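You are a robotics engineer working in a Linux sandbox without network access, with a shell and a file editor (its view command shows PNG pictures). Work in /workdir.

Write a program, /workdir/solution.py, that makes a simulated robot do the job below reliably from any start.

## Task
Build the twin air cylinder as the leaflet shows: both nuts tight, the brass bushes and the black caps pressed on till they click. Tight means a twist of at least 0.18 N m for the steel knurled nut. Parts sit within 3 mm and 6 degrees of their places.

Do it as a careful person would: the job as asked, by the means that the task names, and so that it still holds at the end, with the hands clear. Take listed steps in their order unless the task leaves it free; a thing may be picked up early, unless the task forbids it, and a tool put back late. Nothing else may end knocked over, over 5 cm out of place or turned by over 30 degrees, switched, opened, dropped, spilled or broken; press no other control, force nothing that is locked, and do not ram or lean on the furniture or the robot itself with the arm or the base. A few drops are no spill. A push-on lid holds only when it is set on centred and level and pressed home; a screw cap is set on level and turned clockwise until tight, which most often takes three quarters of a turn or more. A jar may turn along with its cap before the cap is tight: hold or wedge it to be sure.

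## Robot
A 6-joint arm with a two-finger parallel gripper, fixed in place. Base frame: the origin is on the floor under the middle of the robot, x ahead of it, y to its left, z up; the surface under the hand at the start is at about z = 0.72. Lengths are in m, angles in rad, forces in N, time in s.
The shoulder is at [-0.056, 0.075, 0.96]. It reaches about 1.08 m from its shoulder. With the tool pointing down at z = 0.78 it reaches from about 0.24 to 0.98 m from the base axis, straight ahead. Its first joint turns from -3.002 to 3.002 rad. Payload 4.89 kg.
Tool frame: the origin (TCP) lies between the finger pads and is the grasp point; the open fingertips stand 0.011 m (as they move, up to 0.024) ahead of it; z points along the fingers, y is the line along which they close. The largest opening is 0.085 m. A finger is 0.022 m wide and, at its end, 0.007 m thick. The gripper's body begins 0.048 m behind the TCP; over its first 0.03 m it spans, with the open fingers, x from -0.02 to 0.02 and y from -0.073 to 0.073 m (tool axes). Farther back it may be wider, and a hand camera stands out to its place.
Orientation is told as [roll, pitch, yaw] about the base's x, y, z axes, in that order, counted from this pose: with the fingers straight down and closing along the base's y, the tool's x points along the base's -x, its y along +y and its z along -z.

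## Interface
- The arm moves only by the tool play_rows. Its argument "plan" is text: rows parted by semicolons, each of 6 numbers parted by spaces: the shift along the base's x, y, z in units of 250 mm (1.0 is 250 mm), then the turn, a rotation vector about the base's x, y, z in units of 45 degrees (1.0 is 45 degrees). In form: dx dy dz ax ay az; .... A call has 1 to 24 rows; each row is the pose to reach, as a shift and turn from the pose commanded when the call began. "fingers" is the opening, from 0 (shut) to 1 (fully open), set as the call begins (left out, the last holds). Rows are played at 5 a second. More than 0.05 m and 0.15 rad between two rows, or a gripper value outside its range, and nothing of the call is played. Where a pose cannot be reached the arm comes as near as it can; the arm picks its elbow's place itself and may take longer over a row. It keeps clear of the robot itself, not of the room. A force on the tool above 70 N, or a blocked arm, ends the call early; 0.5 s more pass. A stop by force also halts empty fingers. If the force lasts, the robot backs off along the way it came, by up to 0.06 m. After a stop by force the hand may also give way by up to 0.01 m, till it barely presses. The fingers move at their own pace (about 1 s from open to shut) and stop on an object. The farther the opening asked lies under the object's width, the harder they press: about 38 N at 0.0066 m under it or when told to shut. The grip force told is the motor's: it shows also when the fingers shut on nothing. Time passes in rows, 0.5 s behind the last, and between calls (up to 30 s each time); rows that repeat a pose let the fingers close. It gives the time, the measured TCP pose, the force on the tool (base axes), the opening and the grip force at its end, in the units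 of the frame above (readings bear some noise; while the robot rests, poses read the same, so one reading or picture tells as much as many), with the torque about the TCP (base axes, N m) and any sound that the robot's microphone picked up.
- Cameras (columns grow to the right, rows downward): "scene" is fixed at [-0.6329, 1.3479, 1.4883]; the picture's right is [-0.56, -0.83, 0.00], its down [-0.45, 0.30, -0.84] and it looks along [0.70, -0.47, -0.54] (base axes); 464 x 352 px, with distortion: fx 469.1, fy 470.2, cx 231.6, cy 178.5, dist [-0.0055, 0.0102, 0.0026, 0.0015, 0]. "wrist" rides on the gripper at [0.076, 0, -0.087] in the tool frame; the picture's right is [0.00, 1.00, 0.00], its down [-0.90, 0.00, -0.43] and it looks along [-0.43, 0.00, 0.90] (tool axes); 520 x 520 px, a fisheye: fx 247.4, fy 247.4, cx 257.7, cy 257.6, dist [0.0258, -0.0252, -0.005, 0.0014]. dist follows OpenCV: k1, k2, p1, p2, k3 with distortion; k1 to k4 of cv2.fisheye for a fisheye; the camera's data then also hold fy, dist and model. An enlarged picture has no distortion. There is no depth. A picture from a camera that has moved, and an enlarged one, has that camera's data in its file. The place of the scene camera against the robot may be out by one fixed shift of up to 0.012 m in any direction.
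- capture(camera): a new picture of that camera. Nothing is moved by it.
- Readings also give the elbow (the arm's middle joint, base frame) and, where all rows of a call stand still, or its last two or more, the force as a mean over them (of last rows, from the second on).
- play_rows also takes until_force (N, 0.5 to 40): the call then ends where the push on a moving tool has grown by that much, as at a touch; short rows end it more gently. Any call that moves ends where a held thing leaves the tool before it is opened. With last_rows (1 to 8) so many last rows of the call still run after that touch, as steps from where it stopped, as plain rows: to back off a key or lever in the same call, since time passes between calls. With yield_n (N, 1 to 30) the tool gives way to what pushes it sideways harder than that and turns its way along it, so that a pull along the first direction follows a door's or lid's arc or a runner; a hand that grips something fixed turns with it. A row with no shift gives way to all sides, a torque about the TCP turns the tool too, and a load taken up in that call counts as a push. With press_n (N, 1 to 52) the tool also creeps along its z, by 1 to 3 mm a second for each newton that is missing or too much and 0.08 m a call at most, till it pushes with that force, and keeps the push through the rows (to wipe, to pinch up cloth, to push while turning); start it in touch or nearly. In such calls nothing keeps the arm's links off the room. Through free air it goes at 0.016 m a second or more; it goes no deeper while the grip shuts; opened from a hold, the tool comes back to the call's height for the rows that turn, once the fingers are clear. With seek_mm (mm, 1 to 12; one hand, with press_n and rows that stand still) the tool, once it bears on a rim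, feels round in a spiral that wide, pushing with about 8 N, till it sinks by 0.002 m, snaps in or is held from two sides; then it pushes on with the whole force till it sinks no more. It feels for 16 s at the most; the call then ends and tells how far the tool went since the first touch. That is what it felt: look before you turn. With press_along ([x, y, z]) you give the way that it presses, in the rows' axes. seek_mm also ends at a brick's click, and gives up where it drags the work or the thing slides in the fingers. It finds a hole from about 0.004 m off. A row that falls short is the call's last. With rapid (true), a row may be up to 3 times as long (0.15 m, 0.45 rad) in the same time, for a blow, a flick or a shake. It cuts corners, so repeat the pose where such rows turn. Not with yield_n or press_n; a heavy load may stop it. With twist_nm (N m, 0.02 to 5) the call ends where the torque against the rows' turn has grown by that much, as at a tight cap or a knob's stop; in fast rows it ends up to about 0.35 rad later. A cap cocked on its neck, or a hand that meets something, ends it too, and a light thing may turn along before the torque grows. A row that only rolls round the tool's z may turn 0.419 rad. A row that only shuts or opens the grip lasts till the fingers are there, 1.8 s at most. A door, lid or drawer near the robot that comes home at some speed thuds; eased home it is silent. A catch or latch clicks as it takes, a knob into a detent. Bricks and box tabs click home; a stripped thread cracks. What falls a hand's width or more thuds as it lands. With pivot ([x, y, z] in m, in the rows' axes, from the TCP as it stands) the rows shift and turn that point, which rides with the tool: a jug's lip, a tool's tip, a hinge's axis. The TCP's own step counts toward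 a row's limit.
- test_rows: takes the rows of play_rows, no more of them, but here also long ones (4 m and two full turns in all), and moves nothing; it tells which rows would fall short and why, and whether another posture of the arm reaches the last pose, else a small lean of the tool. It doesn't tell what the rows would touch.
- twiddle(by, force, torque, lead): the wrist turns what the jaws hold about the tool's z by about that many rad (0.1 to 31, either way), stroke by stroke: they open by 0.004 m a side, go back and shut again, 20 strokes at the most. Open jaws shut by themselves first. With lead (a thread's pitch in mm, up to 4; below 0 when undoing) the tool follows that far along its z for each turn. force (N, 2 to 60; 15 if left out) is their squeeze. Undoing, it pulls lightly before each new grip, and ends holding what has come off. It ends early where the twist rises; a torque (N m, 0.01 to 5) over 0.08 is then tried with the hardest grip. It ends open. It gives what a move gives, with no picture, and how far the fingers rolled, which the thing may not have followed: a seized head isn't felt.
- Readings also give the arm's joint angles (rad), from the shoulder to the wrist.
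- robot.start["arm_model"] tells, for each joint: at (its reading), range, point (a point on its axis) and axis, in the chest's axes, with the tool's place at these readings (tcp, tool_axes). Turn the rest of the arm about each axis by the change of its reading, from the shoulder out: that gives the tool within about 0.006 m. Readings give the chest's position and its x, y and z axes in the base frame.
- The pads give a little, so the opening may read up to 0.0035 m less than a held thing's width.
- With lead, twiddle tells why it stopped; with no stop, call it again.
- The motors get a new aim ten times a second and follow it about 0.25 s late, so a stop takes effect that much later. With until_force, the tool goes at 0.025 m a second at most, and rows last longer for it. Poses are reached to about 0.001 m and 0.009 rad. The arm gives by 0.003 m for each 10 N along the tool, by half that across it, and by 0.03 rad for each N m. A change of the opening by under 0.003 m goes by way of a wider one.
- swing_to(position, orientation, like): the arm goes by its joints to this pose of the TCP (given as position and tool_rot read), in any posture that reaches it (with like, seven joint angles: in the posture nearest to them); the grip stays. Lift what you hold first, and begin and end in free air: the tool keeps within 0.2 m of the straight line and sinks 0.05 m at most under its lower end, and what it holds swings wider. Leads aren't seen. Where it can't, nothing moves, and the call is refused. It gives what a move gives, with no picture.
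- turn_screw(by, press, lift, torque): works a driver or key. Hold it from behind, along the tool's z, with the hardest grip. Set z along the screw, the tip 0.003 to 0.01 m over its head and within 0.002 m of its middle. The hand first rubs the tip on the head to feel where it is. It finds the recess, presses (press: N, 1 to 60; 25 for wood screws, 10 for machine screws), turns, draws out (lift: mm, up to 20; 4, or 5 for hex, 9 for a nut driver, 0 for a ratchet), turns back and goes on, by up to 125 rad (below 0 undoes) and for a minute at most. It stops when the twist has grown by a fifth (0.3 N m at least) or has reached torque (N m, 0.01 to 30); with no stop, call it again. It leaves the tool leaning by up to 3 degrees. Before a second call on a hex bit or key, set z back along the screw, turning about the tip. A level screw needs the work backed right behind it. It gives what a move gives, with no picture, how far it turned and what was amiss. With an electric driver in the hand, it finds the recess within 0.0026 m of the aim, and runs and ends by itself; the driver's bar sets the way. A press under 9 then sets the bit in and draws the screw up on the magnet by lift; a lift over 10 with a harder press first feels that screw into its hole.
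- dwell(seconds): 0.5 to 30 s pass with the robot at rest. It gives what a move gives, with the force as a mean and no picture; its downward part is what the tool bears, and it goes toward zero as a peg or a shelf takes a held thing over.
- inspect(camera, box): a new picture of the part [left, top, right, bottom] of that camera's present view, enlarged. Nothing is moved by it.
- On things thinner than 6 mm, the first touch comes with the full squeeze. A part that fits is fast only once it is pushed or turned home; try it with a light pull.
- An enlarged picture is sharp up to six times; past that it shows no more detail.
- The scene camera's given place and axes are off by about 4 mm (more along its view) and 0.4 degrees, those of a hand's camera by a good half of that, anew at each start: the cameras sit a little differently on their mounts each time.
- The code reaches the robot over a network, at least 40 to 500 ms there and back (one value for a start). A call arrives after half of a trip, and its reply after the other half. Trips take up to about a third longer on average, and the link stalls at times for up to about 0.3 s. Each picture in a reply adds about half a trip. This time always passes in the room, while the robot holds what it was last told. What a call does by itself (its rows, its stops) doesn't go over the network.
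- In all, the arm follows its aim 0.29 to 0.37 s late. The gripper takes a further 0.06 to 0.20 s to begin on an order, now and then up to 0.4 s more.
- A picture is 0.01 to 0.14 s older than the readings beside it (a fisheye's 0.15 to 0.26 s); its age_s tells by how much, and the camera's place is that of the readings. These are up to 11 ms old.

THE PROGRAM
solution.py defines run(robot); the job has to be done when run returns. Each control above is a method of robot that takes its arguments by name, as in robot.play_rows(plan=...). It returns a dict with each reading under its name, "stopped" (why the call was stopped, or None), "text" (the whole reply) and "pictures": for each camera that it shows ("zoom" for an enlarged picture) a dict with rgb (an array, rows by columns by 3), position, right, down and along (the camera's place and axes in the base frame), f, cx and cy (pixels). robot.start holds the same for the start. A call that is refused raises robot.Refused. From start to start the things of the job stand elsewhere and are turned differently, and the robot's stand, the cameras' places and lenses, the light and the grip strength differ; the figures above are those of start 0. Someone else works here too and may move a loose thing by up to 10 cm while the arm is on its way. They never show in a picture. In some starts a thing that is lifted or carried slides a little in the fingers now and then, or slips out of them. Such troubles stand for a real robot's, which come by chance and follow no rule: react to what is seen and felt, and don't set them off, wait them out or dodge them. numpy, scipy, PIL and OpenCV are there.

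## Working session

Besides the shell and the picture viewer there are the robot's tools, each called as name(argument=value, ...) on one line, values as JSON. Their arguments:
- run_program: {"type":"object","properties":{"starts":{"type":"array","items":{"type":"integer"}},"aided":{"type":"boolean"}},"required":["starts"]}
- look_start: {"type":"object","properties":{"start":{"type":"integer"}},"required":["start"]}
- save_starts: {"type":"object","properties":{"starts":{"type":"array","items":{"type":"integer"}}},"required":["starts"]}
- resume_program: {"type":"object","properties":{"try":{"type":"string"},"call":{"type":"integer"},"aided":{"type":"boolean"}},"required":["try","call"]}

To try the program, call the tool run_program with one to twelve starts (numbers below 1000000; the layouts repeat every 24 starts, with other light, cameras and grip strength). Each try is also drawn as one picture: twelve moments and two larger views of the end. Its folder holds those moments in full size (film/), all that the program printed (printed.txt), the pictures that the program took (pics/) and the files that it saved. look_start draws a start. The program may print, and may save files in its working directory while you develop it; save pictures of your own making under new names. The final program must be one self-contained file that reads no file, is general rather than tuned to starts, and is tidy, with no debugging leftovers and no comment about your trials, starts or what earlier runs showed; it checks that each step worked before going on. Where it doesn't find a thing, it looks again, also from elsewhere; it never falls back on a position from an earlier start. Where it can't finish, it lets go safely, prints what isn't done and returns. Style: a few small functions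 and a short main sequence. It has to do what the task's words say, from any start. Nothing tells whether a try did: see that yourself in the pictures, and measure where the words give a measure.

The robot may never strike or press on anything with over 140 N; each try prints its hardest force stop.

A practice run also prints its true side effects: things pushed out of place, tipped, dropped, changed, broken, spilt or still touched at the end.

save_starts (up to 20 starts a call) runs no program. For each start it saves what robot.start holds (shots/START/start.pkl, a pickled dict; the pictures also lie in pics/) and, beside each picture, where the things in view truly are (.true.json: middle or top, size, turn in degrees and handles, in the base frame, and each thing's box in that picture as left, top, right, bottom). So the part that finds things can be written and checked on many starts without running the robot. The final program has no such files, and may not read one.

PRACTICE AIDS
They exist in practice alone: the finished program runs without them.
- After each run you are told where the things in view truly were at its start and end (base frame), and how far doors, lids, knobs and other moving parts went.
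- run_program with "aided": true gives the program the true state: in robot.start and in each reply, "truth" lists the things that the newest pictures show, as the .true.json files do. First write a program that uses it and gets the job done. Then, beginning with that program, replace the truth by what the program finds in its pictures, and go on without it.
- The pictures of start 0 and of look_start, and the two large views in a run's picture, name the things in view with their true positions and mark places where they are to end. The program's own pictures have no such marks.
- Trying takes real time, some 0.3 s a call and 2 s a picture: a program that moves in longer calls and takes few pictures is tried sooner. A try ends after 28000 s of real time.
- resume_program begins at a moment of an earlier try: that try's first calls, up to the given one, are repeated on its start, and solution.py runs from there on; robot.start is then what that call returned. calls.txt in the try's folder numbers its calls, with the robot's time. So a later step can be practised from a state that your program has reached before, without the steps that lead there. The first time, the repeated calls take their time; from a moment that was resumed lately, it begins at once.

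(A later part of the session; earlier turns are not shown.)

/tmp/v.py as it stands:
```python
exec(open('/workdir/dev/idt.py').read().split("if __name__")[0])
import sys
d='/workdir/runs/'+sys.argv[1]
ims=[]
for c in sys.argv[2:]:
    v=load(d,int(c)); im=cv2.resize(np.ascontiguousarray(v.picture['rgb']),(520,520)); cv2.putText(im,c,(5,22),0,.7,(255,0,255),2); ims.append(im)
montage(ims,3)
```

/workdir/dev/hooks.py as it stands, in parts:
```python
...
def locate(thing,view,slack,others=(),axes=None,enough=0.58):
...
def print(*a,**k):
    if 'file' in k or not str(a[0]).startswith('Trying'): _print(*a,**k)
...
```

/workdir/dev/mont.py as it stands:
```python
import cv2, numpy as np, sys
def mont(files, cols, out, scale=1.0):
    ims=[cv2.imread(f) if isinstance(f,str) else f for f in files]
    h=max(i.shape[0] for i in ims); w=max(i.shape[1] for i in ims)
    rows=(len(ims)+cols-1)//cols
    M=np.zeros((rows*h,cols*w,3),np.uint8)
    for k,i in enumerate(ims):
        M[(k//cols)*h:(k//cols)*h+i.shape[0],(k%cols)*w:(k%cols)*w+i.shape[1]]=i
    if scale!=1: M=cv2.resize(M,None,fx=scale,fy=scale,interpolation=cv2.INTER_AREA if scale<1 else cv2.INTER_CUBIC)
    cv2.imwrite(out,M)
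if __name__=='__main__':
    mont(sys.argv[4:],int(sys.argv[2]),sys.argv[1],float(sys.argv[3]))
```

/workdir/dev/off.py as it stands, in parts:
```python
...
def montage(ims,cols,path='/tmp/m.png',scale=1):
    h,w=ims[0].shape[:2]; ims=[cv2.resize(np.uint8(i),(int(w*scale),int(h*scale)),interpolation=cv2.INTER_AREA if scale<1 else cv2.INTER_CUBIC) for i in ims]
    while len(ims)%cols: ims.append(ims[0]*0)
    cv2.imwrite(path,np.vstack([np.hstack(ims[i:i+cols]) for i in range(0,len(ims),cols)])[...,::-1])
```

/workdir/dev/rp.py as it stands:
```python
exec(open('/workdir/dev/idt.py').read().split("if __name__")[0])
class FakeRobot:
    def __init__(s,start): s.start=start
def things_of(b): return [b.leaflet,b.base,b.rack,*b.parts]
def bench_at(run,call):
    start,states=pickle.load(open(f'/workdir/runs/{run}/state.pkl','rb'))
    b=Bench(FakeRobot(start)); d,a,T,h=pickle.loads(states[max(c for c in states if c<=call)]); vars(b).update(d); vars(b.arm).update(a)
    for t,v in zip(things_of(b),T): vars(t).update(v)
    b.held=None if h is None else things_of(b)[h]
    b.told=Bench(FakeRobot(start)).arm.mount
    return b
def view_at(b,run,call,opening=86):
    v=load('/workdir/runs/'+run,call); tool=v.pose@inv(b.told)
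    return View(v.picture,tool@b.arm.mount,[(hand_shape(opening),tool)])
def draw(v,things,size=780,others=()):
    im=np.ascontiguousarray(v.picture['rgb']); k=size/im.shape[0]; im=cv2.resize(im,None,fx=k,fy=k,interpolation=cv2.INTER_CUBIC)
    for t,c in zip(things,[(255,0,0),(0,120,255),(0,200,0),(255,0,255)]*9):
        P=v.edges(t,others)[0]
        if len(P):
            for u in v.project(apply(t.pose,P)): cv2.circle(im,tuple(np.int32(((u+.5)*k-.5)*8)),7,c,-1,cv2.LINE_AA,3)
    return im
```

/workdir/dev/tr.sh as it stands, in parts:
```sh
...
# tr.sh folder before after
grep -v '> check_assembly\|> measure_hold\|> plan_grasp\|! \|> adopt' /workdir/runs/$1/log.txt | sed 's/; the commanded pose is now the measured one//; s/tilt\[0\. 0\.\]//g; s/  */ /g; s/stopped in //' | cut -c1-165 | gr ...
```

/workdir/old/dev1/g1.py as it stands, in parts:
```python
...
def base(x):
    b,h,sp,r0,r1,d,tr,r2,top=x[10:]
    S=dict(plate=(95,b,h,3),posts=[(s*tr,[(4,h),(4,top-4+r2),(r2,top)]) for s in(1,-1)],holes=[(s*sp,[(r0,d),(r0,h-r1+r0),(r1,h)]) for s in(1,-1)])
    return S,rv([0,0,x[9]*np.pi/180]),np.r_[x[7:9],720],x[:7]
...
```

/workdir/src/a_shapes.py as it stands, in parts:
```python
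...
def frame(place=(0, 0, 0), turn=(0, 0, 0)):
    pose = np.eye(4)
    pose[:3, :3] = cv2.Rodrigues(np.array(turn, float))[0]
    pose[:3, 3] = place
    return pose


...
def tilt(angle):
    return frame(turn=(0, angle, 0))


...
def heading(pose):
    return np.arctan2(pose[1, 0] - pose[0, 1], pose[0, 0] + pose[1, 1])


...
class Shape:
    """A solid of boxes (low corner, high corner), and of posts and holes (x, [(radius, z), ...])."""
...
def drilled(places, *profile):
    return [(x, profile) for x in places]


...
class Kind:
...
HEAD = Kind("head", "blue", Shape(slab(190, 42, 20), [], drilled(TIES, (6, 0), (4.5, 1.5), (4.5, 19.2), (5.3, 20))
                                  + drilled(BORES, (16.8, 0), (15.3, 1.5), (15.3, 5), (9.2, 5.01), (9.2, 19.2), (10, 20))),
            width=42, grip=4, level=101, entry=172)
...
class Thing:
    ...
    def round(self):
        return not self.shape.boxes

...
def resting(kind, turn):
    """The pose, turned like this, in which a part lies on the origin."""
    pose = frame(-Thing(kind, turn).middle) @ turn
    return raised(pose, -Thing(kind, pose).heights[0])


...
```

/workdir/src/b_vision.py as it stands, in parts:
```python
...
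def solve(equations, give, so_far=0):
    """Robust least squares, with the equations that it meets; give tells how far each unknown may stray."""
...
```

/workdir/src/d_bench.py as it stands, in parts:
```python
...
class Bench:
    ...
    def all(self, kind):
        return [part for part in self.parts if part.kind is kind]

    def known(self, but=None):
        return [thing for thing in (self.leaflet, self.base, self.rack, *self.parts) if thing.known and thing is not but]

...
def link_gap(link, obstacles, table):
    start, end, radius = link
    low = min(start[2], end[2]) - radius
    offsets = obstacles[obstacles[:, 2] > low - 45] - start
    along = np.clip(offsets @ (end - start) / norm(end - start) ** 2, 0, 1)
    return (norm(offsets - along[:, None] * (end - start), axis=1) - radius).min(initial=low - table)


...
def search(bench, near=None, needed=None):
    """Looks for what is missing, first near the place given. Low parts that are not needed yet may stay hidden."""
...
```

```bash
cd /workdir && sed -n '/^#321 /,/^#380 /p' runs/019_start35/log.txt | sed 's/; the commanded pose is now the measured one//; s/tilt\[0\. 0\.\]//g; s/  */ /g; s/stopped in //; s/the torque grew by the amount asked/TW/' | awk '$1<"#334" || $1>"#361"' | grep -v '> \|! ' | cut -c1-150; cd runs; python3 ../dev/mont.py /tmp/m.png 4 0.6 019_start33/f11[1235].jpg 019_start34/f11[357].jpg 019_start35/f087.jpg
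```

```text
#321 t709 see measure_hold nut 0.80 [817.7 420. 762. ] tilt[-1000. -2.] yaw-179.7 d [-0. 0.2 0. ] f086
#321 t709 hold [ -0.6 -10. -16.2] tilt[ 0. 1000.] yaw108.3
#322 t711 . play 2 [807.7 416.7 758.5] j-1.29 F [-0.7, -0.3, 0.1] Tz -0.02 w20.0 
#323 t712 . play 3 {'press_n': 5} [807.7 416.5 752.2] j-1.29 F [0.26, 0.12, -0.77] Tz 0.02 w20.0 
#324 t714 . play 3 {'press_n': 5} [807.7 416.7 748.6] j-1.29 F [-0.66, -0.14, 1.78] Tz 0.01 w20.0 
#325 t716 . play 3 {'press_n': 5} [807.7 416.7 748.6] j-1.29 F [-0.78, -0.18, 4.31] Tz 0.0 w20.0 
#326 t718 . play 1 {'fingers': 0.341} [807.8 416.7 748.6] j-1.29 F [-0.05, 0.2, 0.35] Tz 0.02 w28.8 
#327 t719 . play 3 [807.8 416.9 786.2] j-1.29 F [0.4, 0.2, -0.8] Tz -0.01 w28.8 
#327 t719 grasp [790.3 420.8 747.8] tilt[644. -0.] yaw-0.0 open42 via [807.3 420.8 719.7] yaw-60.0
#328 t726 . play 24 {'fingers': 0.494} [790.1 420.3 790.4] j0.35 F [0.0, 0.1, -0.1] Tz -0.02 w41.8 
#329 t726 see pick_up nut 0.61 [819.7 428.2 733.1] tilt[-999. 44.] yaw177.5 d [2.4 7.4 0. ] f087
#330 t728 . swin 1 [792.2 428.7 778.2] j0.40 F [0.0, -0.3, 0.0] Tz -0.01 w41.8 
#331 t729 . play 3 [792.2 428.9 778.3] j0.40 F [0.06, -0.01, -0.01] Tz 0.0 w41.8 
#332 t733 . play 7 {'until_force': 7} [788.9 430.3 774.7] j0.40 F [-0.5, -0.1, -0.2] Tz -0.02 w41.8 row 7: the arm was blocked (forearm on something o
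#332 t733 TROUBLE row 7: the arm was blocked (forearm on something outside)
#333 t734 . play 1 {'fingers': 0.562} [788.8 430.3 774.8] j0.40 F [0.18, 0.07, -0.02] Tz 0.0 w47.4 
#362 t801 see measure_hold nut 0.87 [763. 165.9 886.6] tilt[-1. -3.] yaw135.9 d [-0.3 0.3 0.3] f092
#362 t801 hold [ 0.3 -0. -29.1] tilt[-2. -1.] yaw0.1
#363 t804 . play 2 [758.5 170.3 887.4] j-2.27 F [-0.2, 0.2, -0.6] Tz 0.01 w28.2 
#364 t805 . swin 1 [759.2 171.8 882.8] j-2.27 F [0.0, 0.1, 0.3] Tz 0.0 w28.2 
#365 t806 . swin 1 [760. 171.5 884.3] j-2.27 F [0.5, -0.6, -0.6] Tz -0.03 w28.2 
#366 t808 . play 2 {'press_n': 6} [760. 171.3 881.2] j-2.27 F [-0.24, 0.13, 1.2] Tz -0.02 w28.2 
#367 t809 . play 2 {'press_n': 6} [760.1 171.5 879. ] j-2.27 F [-0.49, -0.2, 2.87] Tz -0.01 w28.2 
#368 t810 . play 2 {'press_n': 6} [760.1 171.5 879. ] j-2.27 F [-0.84, -0.15, 4.14] Tz 0.0 w28.2 
#369 t816 . play 22 {'press_n': 5, 'twist_nm': 0.15} [759.8 172. 879.2] j0.72 F [2.2, 0.0, 4.0] Tz 0.02 w28.2 
#370 t818 . play 1 {'fingers': 0.435} [759.8 172. 879.2] j0.72 F [0.01, 0.02, 0.11] Tz 0.0 w37.0 
#371 t819 . play 4 [759.8 171.9 927. ] j0.72 F [-0.1, 0.3, -0.3] Tz 0.01 w37.0 
#372 t820 . play 1 [759.8 171.9 926.8] j0.72 F [-0.12, 0.0, 0.08] Tz 0.0 w37.0 
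#373 t820 TROUBLE the nut is not where it should be
#374 t823 . play 1 {'fingers': 0.506} [759.8 171.9 926.8] j0.72 F [-0.13, 0.08, -0.33] Tz -0.02 w43.3 
#375 t824 . play 1 [759.7 170.8 931.9] j0.72 F [-0.5, 0.3, -0.1] Tz -0.01 w43.3 
#376 t825 . play 1 [759.8 170.8 931.9] j0.72 F [-0.02, -0.02, 0.09] Tz -0.03 w43.3 
#378 t832 . play 21 {'fingers': 1.0} [ 740.9 246.9 1067. ] j-1.64 F [-0.55, 0.21, 0.3] Tz -0.01 w85.1 
#385 t844 . play 12 {'fingers': 1.0} [ 836.3 258.2 1067.8] j-0.44 F [-0.13, 0.15, 0.3] Tz 0.0 w85.1 
#387 t844 see likeness nut 0.67 [724.7 317.9 733.1] tilt[-841. -541.] yaw-147.2 d [-6.5 -7.1 0. ] False f093
#387 t844 see likeness nut 0.50 [677.1 209. 733.1] tilt[892. 453.] yaw26.9 d [ 2.8 -0. 0. ] False f094
#387 t844 see likeness nut 0.54 [692.5 298.5 854.1] tilt[850. 527.] yaw31.8 d [-2.4 0.5 0. ] True f095
#391 t858 . play 18 {'fingers': 1.0} [ 712.7 35.6 1065.9] j1.24 F [-0.58, -0.22, 0.03] Tz 0.01 w85.1 
#393 t858 see likeness nut 0.50 [744. 177.2 757.1] tilt[-904. -428.] yaw-154.7 d [ 1. -1.3 0. ] True f096
#399 t872 . play 24 {'fingers': 1.0} [ 782. 178.2 1067.4] j-1.64 F [-0.2, 0.2, -1.1] Tz 0.06 w85.1 
#400 t873 . play 2 {'fingers': 1.0} [ 782. 178.1 1067.5] j-1.64 F [0.12, 0.06, -0.02] Tz 0.01 w85.1 
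#410 t885 . play 9 {'fingers': 1.0} [ 695.3 381.7 1066.2] j-1.64 F [-0.46, 0.51, 0.31] Tz -0.01 w85.1 
#413 t885 see likeness nut 0.59 [942.4 594.4 733.1] tilt[ 739. -674.] yaw-42.4 d [-5.9 7.4 0. ] True f097
#414 t885 see likeness nut 0.66 [698.5 301.6 757.1] tilt[868. 496.] yaw29.8 d [-1.7 -6.7 0. ] False f098
#418 t898 . play 9 {'fingers': 1.0} [ 556.6 554.2 1067.7] j-1.64 F [-0.43, 0.47, 0.29] Tz -0.01 w85.1 
#420 t898 see likeness nut 0.62 [691.4 312.3 757.1] tilt[876. 482.] yaw28.8 d [-0.5 -2.2 0. ] False f099
#420 t898 see likeness nut 0.60 [680. 303.1 757.1] tilt[-925. -380.] yaw-157.7 d [ 3.7 -3.1 0. ] False f100
#426 t912 . play 9 {'fingers': 1.0} [ 369.2 675.2 1067.4] j-1.64 F [-0.33, 0.23, -0.02] Tz 0.02 w85.1 
#428 t912 see likeness nut 0.51 [535.3 703.3 733.1] tilt[-522. -853.] yaw-121.5 d [-1.5 8.2 0. ] True f101
#431 t912 see likeness nut 0.86 [667.6 873.9 733.1] tilt[-764. 645.] yaw139.8 d [ 2.6 -6.9 0. ] True f102
#434 t923 . play 9 {'fingers': 1.0} [ 155.8 734.1 1066.1] j-1.64 F [-0.44, 0.38, -0.17] Tz 0.02 w85.1 
#442 t937 . play 24 {'fingers': 1.0} [ 158.4 620.3 1071.4] j1.23 F [-0.6, 0.1, 0.1] Tz -0.05 w85.1 
#443 t938 . play 1 {'fingers': 1.0} [ 158.4 620.4 1071.4] j1.23 F [0.0, -0.13, 0.08] Tz -0.02 w85.1 
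#449 t938 see likeness nut 0.60 [ 62.5 236.3 733.1] tilt[1000. -5.] yaw-0.3 d [-1.7 5.6 0. ] True f103
#451 t950 . play 8 {'fingers': 1.0} [ 346.8 558.8 1070.5] j1.23 F [0.56, -0.16, -0.05] Tz -0.02 w85.1 
#455 t950 see likeness nut 0.68 [469. 793.2 733.1] tilt[ 703. -711.] yaw-45.4 d [ 4. -6.2 0. ] True f104
#456 t950 see likeness nut 0.56 [672.6 883.7 733.1] tilt[-838. 545.] yaw147.0 d [10.2 0.7 0. ] True f105
#457 t961 . play 8 {'fingers': 1.0} [ 509.1 439.4 1071.8] j1.23 F [0.74, -0.4, -0.02] Tz 0.04 w85.1 
#459 t961 see likeness nut 0.60 [589.4 686.8 733.1] tilt[-812. 583.] yaw144.3 d [ 2.8 11.4 0. ] True f106
#459 t961 see likeness nut 0.56 [597.1 748.8 733.1] tilt[-718. -696.] yaw-135.9 d [-0.3 1.4 0. ] True f107
#463 t971 . play 8 {'fingers': 1.0} [ 623.6 276.5 1070.6] j1.23 F [0.4, -0.47, 0.02] Tz 0.04 w85.1 
#465 t971 see likeness nut 0.73 [958. 613.4 733.1] tilt[ 701. -713.] yaw-45.5 d [-5.5 -5. 0. ] True f108
#465 t971 see likeness nut 0.54 [956.7 577.8 733.1] tilt[-484. 875.] yaw118.9 d [2.2 0.8 0. ] True f109
#466 t971 see likeness nut 0.53 [441.7 171.2 733.1] tilt[ 746. -666.] yaw-41.7 d [ 3.2 -6.2 0. ] True f110
#470 t982 . play 8 {'fingers': 1.0} [ 678.7 86.1 1068.9] j1.23 F [0.09, -0.67, 0.13] Tz -0.02 w85.1 
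#473 t982 see likeness nut 0.53 [684.1 205.1 733.1] tilt[861. 509.] yaw30.6 d [-0.1 0.6 0. ] False f111
#474 t982 see likeness nut 0.60 [690.5 269.6 757.1] tilt[-925. -381.] yaw-157.6 d [ 5.9 -4.9 0. ] False f112
#477 t996 . play 8 {'fingers': 1.0} [ 672.9 -113.1 1070.5] j1.23 F [-0.15, -0.98, 0.23] Tz -0.03 w85.1 
#486 t1010 . play 9 {'fingers': 1.0} [ 864.9 -19.9 1071. ] j2.17 F [0.37, 0.54, 0.6] Tz 0.0 w85.1 
#492 t1010 see likeness nut 0.53 [759.8 172.7 860.7] yaw0.0 d [-1.9 -4.9 0. ] True f113
#494 t1021 . play 9 {'fingers': 1.0} [ 838.8 203. 1070.3] j2.17 F [-0.02, 0.48, 0.4] Tz -0.03 w85.1 
#497 t1021 see likeness nut 0.64 [687.3 134.6 733.1] tilt[1000. 14.] yaw0.8 d [ 2.9 -6.5 0. ] True f114
#503 t1034 . play 9 {'fingers': 1.0} [ 754.3 410.3 1071.4] j2.17 F [-0.31, 0.53, 0.3] Tz -0.01 w85.1 
#505 t1034 see likeness nut 0.55 [610.6 741.6 733.1] tilt[-719. -695.] yaw-136.0 d [-6.9 6.4 0. ] True f115
#505 t1034 see likeness nut 0.55 [534.9 668.4 733.1] tilt[655. 756.] yaw49.1 d [-1.8 3.5 0. ] True f116
#505 t1034 see likeness nut 0.62 [517.7 697.9 733.1] tilt[728. 685.] yaw43.3 d [6.5 4.5 0. ] True f117
#512 t1049 . play 9 {'fingers': 1.0} [ 613.1 586.2 1070.3] j2.17 F [-0.51, 0.43, 0.08] Tz 0.0 w85.1 
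#514 t1049 see likeness nut 0.58 [639.9 885.5 733.1] tilt[ 875. -485.] yaw-29.0 d [-1. -1. 0.] True f118
#514 t1049 see likeness nut 0.54 [525.6 805.2 733.1] tilt[-674. -739.] yaw-132.3 d [-6. -4.8 0. ] False f119
#519 t1049 see likeness nut 0.67 [473.8 738.9 733.1] tilt[616. 788.] yaw52.0 d [6.9 1.8 0. ] True f120
#519 t1049 see likeness nut 0.55 [569.2 782.4 733.1] tilt[-744. -668.] yaw-138.1 d [-4. 0.4 0. ] True f121
#519 t1049 see likeness nut 0.54 [485. 718.6 733.1] tilt[747. 665.] yaw41.7 d [ 6.2 -5. 0. ] True f122
#521 t1067 . play 9 {'fingers': 1.0} [ 429.8 716.8 1071. ] j2.17 F [-0.58, 0.17, 0.12] Tz 0.0 w85.1 
#523 t1067 see likeness nut 0.52 [528.7 707.1 733.1] tilt[-716. -698.] yaw-135.7 d [4.2 0.1 0. ] True f123
#525 t1067 see likeness nut 0.53 [650.4 894.9 733.1] tilt[ 430. -903.] yaw-64.5 d [2.4 1.5 0. ] True f124
#526 t1067 see likeness nut 0.51 [475.2 775.8 733.1] tilt[-737. 676.] yaw137.4 d [ 6.4 -3.2 0. ] True f125
#526 t1067 see likeness nut 0.58 [487. 813.6 733.1] tilt[ 417. -909.] yaw-65.4 d [ 4.4 -4.4 0. ] True f126
#528 t1067 see likeness nut 0.51 [721.9 939.7 733.1] tilt[ 571. -821.] yaw-55.1 d [-1.9 -2. 0. ] True f127
#529 t1086 . play 9 {'fingers': 1.0} [ 218.7 791.8 1070.2] j2.17 F [-0.4, 0.1, -0.05] Tz 0.02 w85.1 
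#537 t1097 . play 1 {'fingers': 1.0} [ 218.8 791.8 1070.2] j2.17 F [-0.02, -0.31, -0.22] Tz 0.03 w85.1 
#538 t1098 . play 1 [ 217.7 794.5 1075.4] j2.17 F [-0.1, -0.2, 0.4] Tz -0.01 w85.1 
```

View /tmp/m.png

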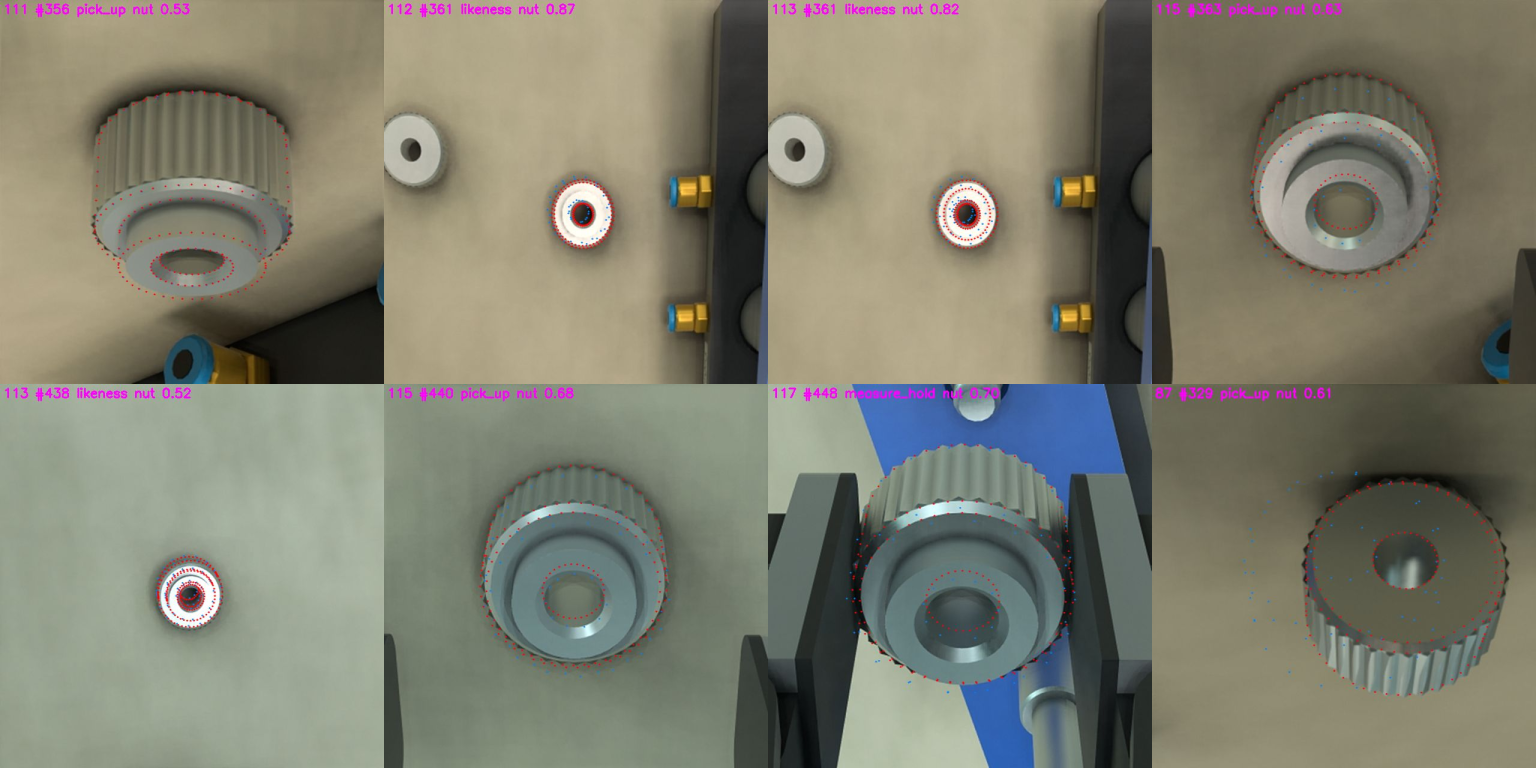

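```bash
cd /workdir && grep -E "see (check_assembly|review|look_on_guide head)|^#(27[0-9]|33[3-8]|36[01]) .* at " runs/019_start35/log.txt | tail -7 | sed 's/  */ /g' | cut -c1-140; cat > /tmp/t.py <<'E'
exec(open('/workdir/dev/rp.py').read())
b=bench_at('019_start35',332); print(b.arm.joints, b.arm.pose[:3,3], b.arm.pose[:3,2], b.base.pose[:3,3], np.degrees(heading(b.base.pose)))
for l in b.arm.links.solve(b.arm.pose)[3]:
    print(l, [(t.kind.name,round(link_gap(l,t.skin,0))) for t in b.known() if link_gap(l,t.skin,0)<70])
m=b.arm.robot.start['arm_model']; print(np.array(m['point'])*1000, m['at'])
ims=[draw(view_at(b,'019_start35',c,29),[b.all(HEAD)[0]],520) for c in (361,373)]
montage(ims,2)
E
python3 /tmp/t.py; ls runs/019_start35/film
```

```text
#185 t411 see check_assembly base 0.86 [725.5 232.4 719.7] tilt[0. 0.] yaw120.8 d [-0.3 0. 0. ] f051
#238 t535 see check_assembly base 0.87 [725.7 232.4 719.7] tilt[0. 0.] yaw120.8 d [0.2 0. 0. ] f061
#258 t577 see check_assembly base 0.86 [725.4 232.2 719.7] tilt[0. 0.] yaw120.8 d [-0.4 -0.2 0. ] f065
#282 t624 see look_on_guide head 0.85 [725.3 232.5 820.9] tilt[0. 0.] yaw120.7 d [-0.1 0.3 0.2] f069
#282 t624 see look_on_guide head 0.85 [725.3 232.5 820.9] tilt[0. 0.] yaw120.7 d [-0.1 0.3 -6.2] f070
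#282 t624 see look_on_guide head 0.83 [725.3 232.4 821. ] tilt[0. 0.] yaw120.7 d [ -0.1 0.2 -12.6] f071
#361 t801 see check_assembly head 0.52 [723.4 238.4 820.7] tilt[0. 0.] yaw118.5 d [-1.9 6.2 0. ] f091
[0.463, 1.011, 0.0, 1.389, 3.053, 1.885, 0.401] [788.9 430.3 774.7] [ 0.65 -0.02 -0.76] [725.37 232.19 719.7 ] 120.7662305298945
(array([  0.04, 119.65, 959.9 ]), array([ 322.12,  280.77, 1185.66]), 54) []
(array([ 322.12,  280.77, 1185.66]), array([ 382.07,  160.92, 1185.66]), 66) []
(array([ 382.07,  160.92, 1185.66]), array([619.3 , 279.6 , 896.99]), 44) [('base', 38), ('barrel', 65), ('piston rod', 48), ('head', 29)]
(array([626.01, 266.18, 896.99]), array([559.34, 399.44, 896.99]), 46) [('base', 34), ('barrel', 56), ('piston rod', 37), ('head', 27)]
(array([545.12, 392.33, 884.86]), array([630.41, 435.  , 957.65]), 46) []
(array([617.31, 435.38, 972.76]), array([689.33, 433.25, 889.64]), 46) []
[[ 60.    0.    0. ]
 [ 17.5 131.3   0. ]
 [ 17.5 131.3   0. ]
 [ 42.2   1.6 424.7]
 [406.8 119.7 342.3]
 [367.7 240.5 342.3]
 [462.8 271.3 242.3]] [0.31311, -0.03875, 0.0, 1.82125, 1.78268, 1.5708, 0.31311]
00_0s.png
01_42s.png
02_86s.png
03_117s.png
04_173s.png
05_257s.png
06_364s.png
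07_506s.png
08_709s.png
09_839s.png
10_987s.png
11_1098s.png
```

View /tmp/m.png

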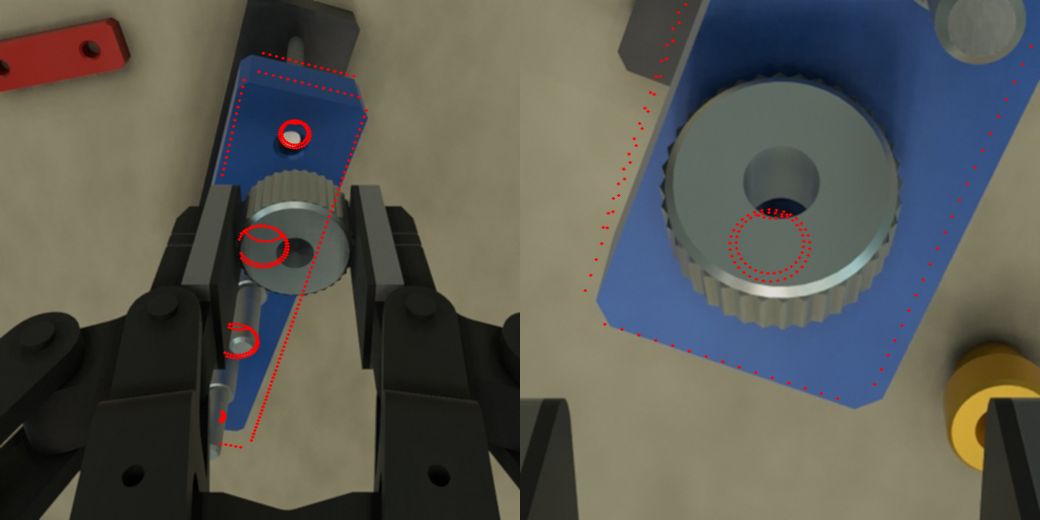

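```bash
cd /workdir && sed -n '/== STEP fit cap/,$p' runs/019_start25/log.txt | sed 's/; the commanded pose is now the measured one//; s/tilt\[0\. 0\.\]//g; s/  */ /g; s/stopped in //; s/yaw[-0-9.]*//' | grep -E "TROUBLE|STEP|DROP|see .* cap|  at| at \[" | cut -c1-120 | head -12; for w in check_assembly pick_up measure_hold line_up nut_gap; do echo $w; cat runs/01[89]_*/log.txt | grep "see $w" | sed 's/piston rod/rod/' | awk '{k=$1$2; if(k!=p)print $5,$6; p=k}' | sort | awk '{a[$1]=a[$1] (n[$1]++<7?" "$2:"")} END{for(k in a)print "  ",k,n[k],a[k]}'; done; grep -h TROUBLE runs/019*/log.txt | grep -v dropped | cut -d' ' -f4- | sort | uniq -c; W=$(grep -n capture runs/019_start26/calls.txt | tail -20 | head -2 | awk -F: '{print $2}' | awk '{print $1}'); python3 /tmp/v.py 019_start26 $W; cp /tmp/m.png /tmp/a.png;  W=$(grep capture runs/019_start25/calls.txt | tail -11 | head -1 | awk '{print $1}'); python3 /tmp/v.py 019_start25 $W; python3 -c "
import cv2,numpy as np; a=cv2.imread('/tmp/a.png'); a[:,1040:]=cv2.imread('/tmp/m.png')[:,:520]; cv2.imwrite('/tmp/m.png',a)"
```

```text
#518 t951 == STEP fit cap cpu177
#520 t958 see pick_up cap 0.97 [633.2 100.1 719.8]  d [-0.3 -0.7 0. ] f107
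#526 t968 DROP cap 11 19 h160
#527 t971 TROUBLE dropped cap
#540 t991 see likeness cap 0.55 [627.8 548.8 730.8] tilt[-284. 959.]  d [-6. 0.8 0. ] True f108
#542 t991 see likeness cap 0.58 [756.8 240.6 719.8]  d [ 0.8 -6. 0. ] True f109
#545 t1004 see likeness cap 0.66 [619.3 545.2 730.8] tilt[-294. 956.]  d [2.2 0.6 0. ] True f110
#545 t1004 see likeness cap 0.55 [678.8 562. 730.8] tilt[-268. 963.]  d [-2.7 -0.6 0. ] True f111
#545 t1004 see likeness cap 0.56 [634.4 549.7 730.8] tilt[-275. 961.]  d [-0.6 0.6 0. ] True f112
#545 t1004 see likeness cap 0.59 [519.2 554.5 730.8] tilt[965. 261.]  d [-1.1 5.3 0. ] False f113
#547 t1004 see likeness cap 0.55 [260.2 214.7 730.8] tilt[ 770. -639.]  d [2.5 1.5 0. ] True f114
#547 t1004 see likeness cap 0.51 [285.3 191.7 730.8] tilt[-765. 643.]  d [-2.4 0.8 0. ] True f115
check_assembly
   base 67  0.78 0.79 0.80 0.81 0.81 0.81 0.81
   head 44  0.52 0.80 0.82 0.84 0.84 0.85 0.86
pick_up
   yoke 11  0.88 0.96 0.96 0.96 0.96 0.97 0.97
   rod 35  0.74 0.79 0.80 0.82 0.82 0.83 0.87
   barrel 51  0.77 0.78 0.79 0.79 0.79 0.79 0.80
   cap 14  0.92 0.95 0.95 0.95 0.95 0.95 0.97
   nut 38  0.53 0.61 0.63 0.68 0.77 0.86 0.86
   base 2  0.91 0.93
   bush 29  0.86 0.86 0.90 0.90 0.91 0.94 0.94
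   head 27  0.20 0.21 0.22 0.83 0.84 0.88 0.90
   sleeve 45  0.05 0.06 0.34 0.90 0.92 0.92 0.92
measure_hold
   yoke 6  0.91 0.94 0.94 0.96 0.96 0.97
   rod 20  0.47 0.60 0.77 0.79 0.80 0.80 0.80
   barrel 34  0.79 0.85 0.86 0.88 0.88 0.89 0.90
   cap 9  0.83 0.88 0.89 0.89 0.91 0.92 0.93
   nut 21  0.67 0.70 0.80 0.86 0.86 0.87 0.87
   bush 21  0.90 0.92 0.92 0.93 0.93 0.93 0.93
   head 15  0.84 0.86 0.87 0.89 0.90 0.91 0.91
   sleeve 26  0.55 0.79 0.81 0.84 0.85 0.85 0.85
line_up
   rod 30  0.78 0.78 0.79 0.83 0.87 0.89 0.89
   barrel 18  0.82 0.83 0.83 0.86 0.86 0.86 0.86
nut_gap
   nut 305  0.17 0.20 0.21 0.22 0.25 0.27 0.29
      1 TROUBLE stopped in row 13: the held thing left the tool; the commanded pose is now the measured one
      1 TROUBLE stopped in row 21: the held thing left the tool; the commanded pose is now the measured one
      1 TROUBLE stopped in row 7: the arm was blocked (forearm on something outside); the commanded pose is now the measured one
      1 TROUBLE the bush is not in the fingers
     10 TROUBLE the cap cannot be grasped where it is
     13 TROUBLE the nut does not get tight
     13 TROUBLE the nut is not where it should be
      1 TROUBLE the piston rod is not where it should be
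      1 TROUBLE the sleeve is not where it should be
      1 TROUBLE the yoke is not in the fingers
```

View /tmp/m.png

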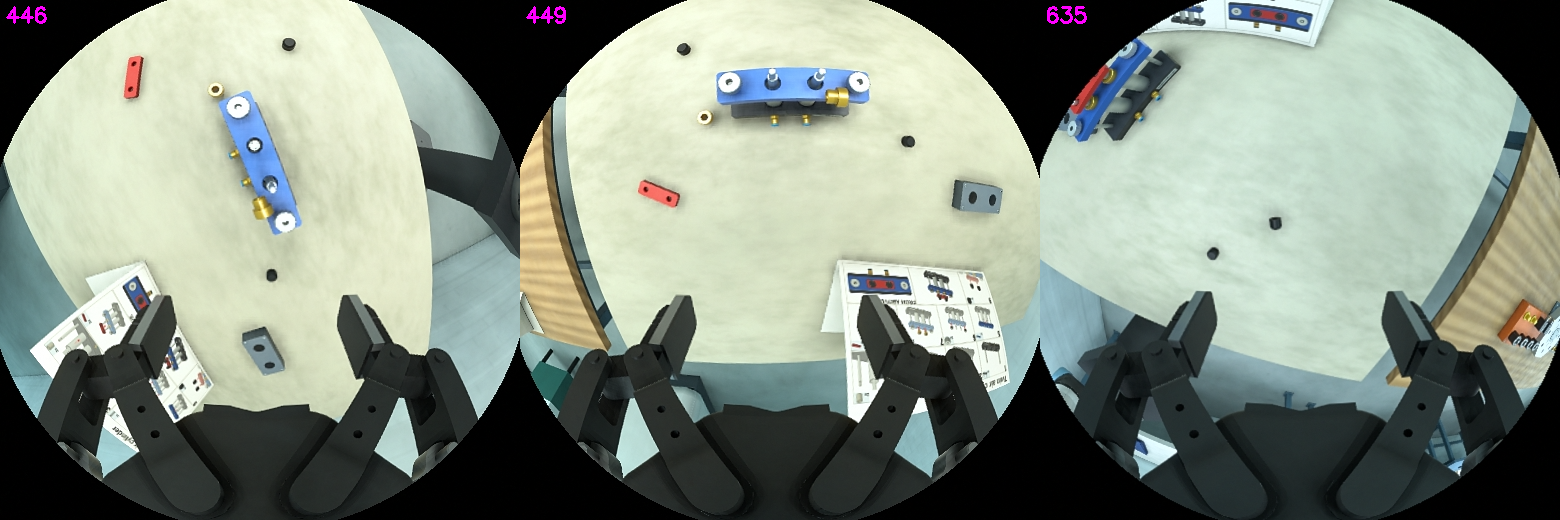

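```bash
cd /workdir && cat > dev/adopts.py <<'E'
import glob,re,sys
for d in sorted(sum((glob.glob('/workdir/runs/'+p) for p in sys.argv[1:]),[])):
    L=open(d+'/log.txt').read().replace('piston rod','rod').splitlines(); on=False; out=[]
    for i,l in enumerate(L):
        on|='STEP fit' in l
        m=re.search(r'  at (\[.*?\]) tilt(\[.*?\])',l)
        if on and m:
            s=[x for x in L[max(0,i-40):i] if m[1] in x and ' see ' in x]
            if not s: continue
            w=s[-1].split(); k=w[4]; nxt=next((x.split() for x in L[i:] if 'see pick_up '+k in x),None); t=[float(v) for v in m[2].strip('[]').split()]; p=[round(float(v)) for v in m[1].strip('[]').split()]
            if abs(t[0])+abs(t[1])>50 or p[2]>730 or float(w[5])<.8: out.append('%s%s %s>%s %s %s'%(k,'L' if abs(t[0])+abs(t[1])>50 else 'U' if p[2]>730 else '',w[5],nxt[5] if nxt else '-',p if float(w[5])<.8 else '',w[-1] if float(w[5])<.8 else ''))
    print(d[-11:],'; '.join(out).replace('  ',' ').replace(' ;',';'))
E
python3 dev/adopts.py '01[89]*'; cat > /tmp/t.py <<'E'
exec(open('/workdir/dev/rp.py').read())
C=[('019_start33',356,(594,547.6)),('019_start33',363,(594,547.6)),('019_start34',440,(700.7,465.6)),('019_start34',438,(700.7,465.6)),('019_start33',361,(594,547.6))]
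V=[(b:=bench_at(r,c),view_at(b,r,c,43),p) for r,c,p in C]
for rc,h,ri,ro in ((10,5,4.4,5.6),(9,6,4.4,5.6),(9,5,4.4,5.6),(9,6,4.3,5.5),(9.3,6,4.4,5.6),(9,7,4.4,5.6),(9,6,4.2,5.4)):
    k=Kind('n','pale',Shape([], [(0, [(rc, 0), (rc, h), (12.4,h+.01),(13.4, h+1), (13.4, 19), (12.4, 20)])],drilled([0], (ro, 0), (ri, 1.2), (ri, 20))))
    o=[]
    for b,v,p in V:
        t=Thing(k,frame((*p,b.table))@resting(k,tilt(np.pi))); o.append(locate(t,v,(4,4,0,0,0,0),enough=0))
    print(rc,h,ri,ro,np.array(o))
E
python3 /tmp/t.py
```

```text
018_start25 barrelL 0.88>0.92 
018_start26 head 0.58>0.20 [788, 355, 720] f071; head 0.59>0.21 [788, 355, 720] f075; head 0.56>0.22 [791, 356, 720] f078
018_start29 sleeve 0.76>0.98 [874, 549, 719] f044; sleeve 0.76>0.97 [924, 339, 719] f046; nutU 0.92>0.87; bushU 0.85>0.86 
018_start31 barrelL 0.89>0.95 
018_start32 bushU 0.87>0.91 
018_start33 barrelL 0.69>0.87 [417, 429, 735] f026; barrelL 0.84>0.88 
019_start25 sleeveL 0.85>0.95; sleeveL 0.87>0.90; capL 0.68>- [573, 567, 755] f148
019_start26 rodU 0.84>0.89; headU 0.80>0.83; nutU 0.95>0.89 
019_start31 barrelL 0.88>0.84; bushU 0.92>0.90 
019_start33 rodL 0.83>0.74; sleeveL 0.85>0.94; sleeveL 0.88>0.93; nutU 0.71>0.53 [594, 548, 740] f109; headL 0.76>- [524, 497, 825] f134; headL 0.74>- [524, 498, 825] f139; headL 0.72>- [524, 498, 826] f146; headL 0.75>- [524, 497, 825] f150; headL 0.72>- [524, 498, 826] f156; headL 0.75>- [524, 497, 825] f160; headL 0.75>- [524, 497, 825] f166; headL 0.74>- [524, 498, 825] f172; headL 0.76>- [524, 498, 825] f178; headL 0.76>- [524, 498, 825] f184; headL 0.69>- [523, 496, 826] f189
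019_start34 barrelL 0.83>0.88; rodL 0.82>0.82; sleeveL 0.82>0.95; sleeveL 0.80>0.92; nut 0.76>0.68 [700, 466, 720] f114; nut 0.78>0.90 [846, 16, 720] f123
019_start35 barrelL 0.87>0.90; barrel 0.72>0.81 [654, 356, 720] f034; rodU 0.86>0.82; sleeveL 0.82>0.95; nutL 0.76>0.89 [967, 404, 733] f084
019_start39 barrelL 0.90>0.92; headL 0.93>0.98 
019_start42 barrel 0.75>0.91 [338, 523, 720] f019; barrelU 0.80>0.90; sleeveL 0.86>0.97; bushU 0.87>0.86 
10 5 4.4 5.6 [0.68 0.82 0.83 0.75 0.88]
9 6 4.4 5.6 [0.68 0.7  0.82 0.81 0.92]
9 5 4.4 5.6 [0.81 0.91 0.91 0.81 0.91]
9 6 4.3 5.5 [0.66 0.69 0.79 0.81 0.93]
9.3 6 4.4 5.6 [0.46 0.68 0.72 0.76 0.78]
9 7 4.4 5.6 [0.7  0.68 0.69 0.8  0.92]
9 6 4.2 5.4 [0.68 0.7  0.63 0.82 0.91]
```

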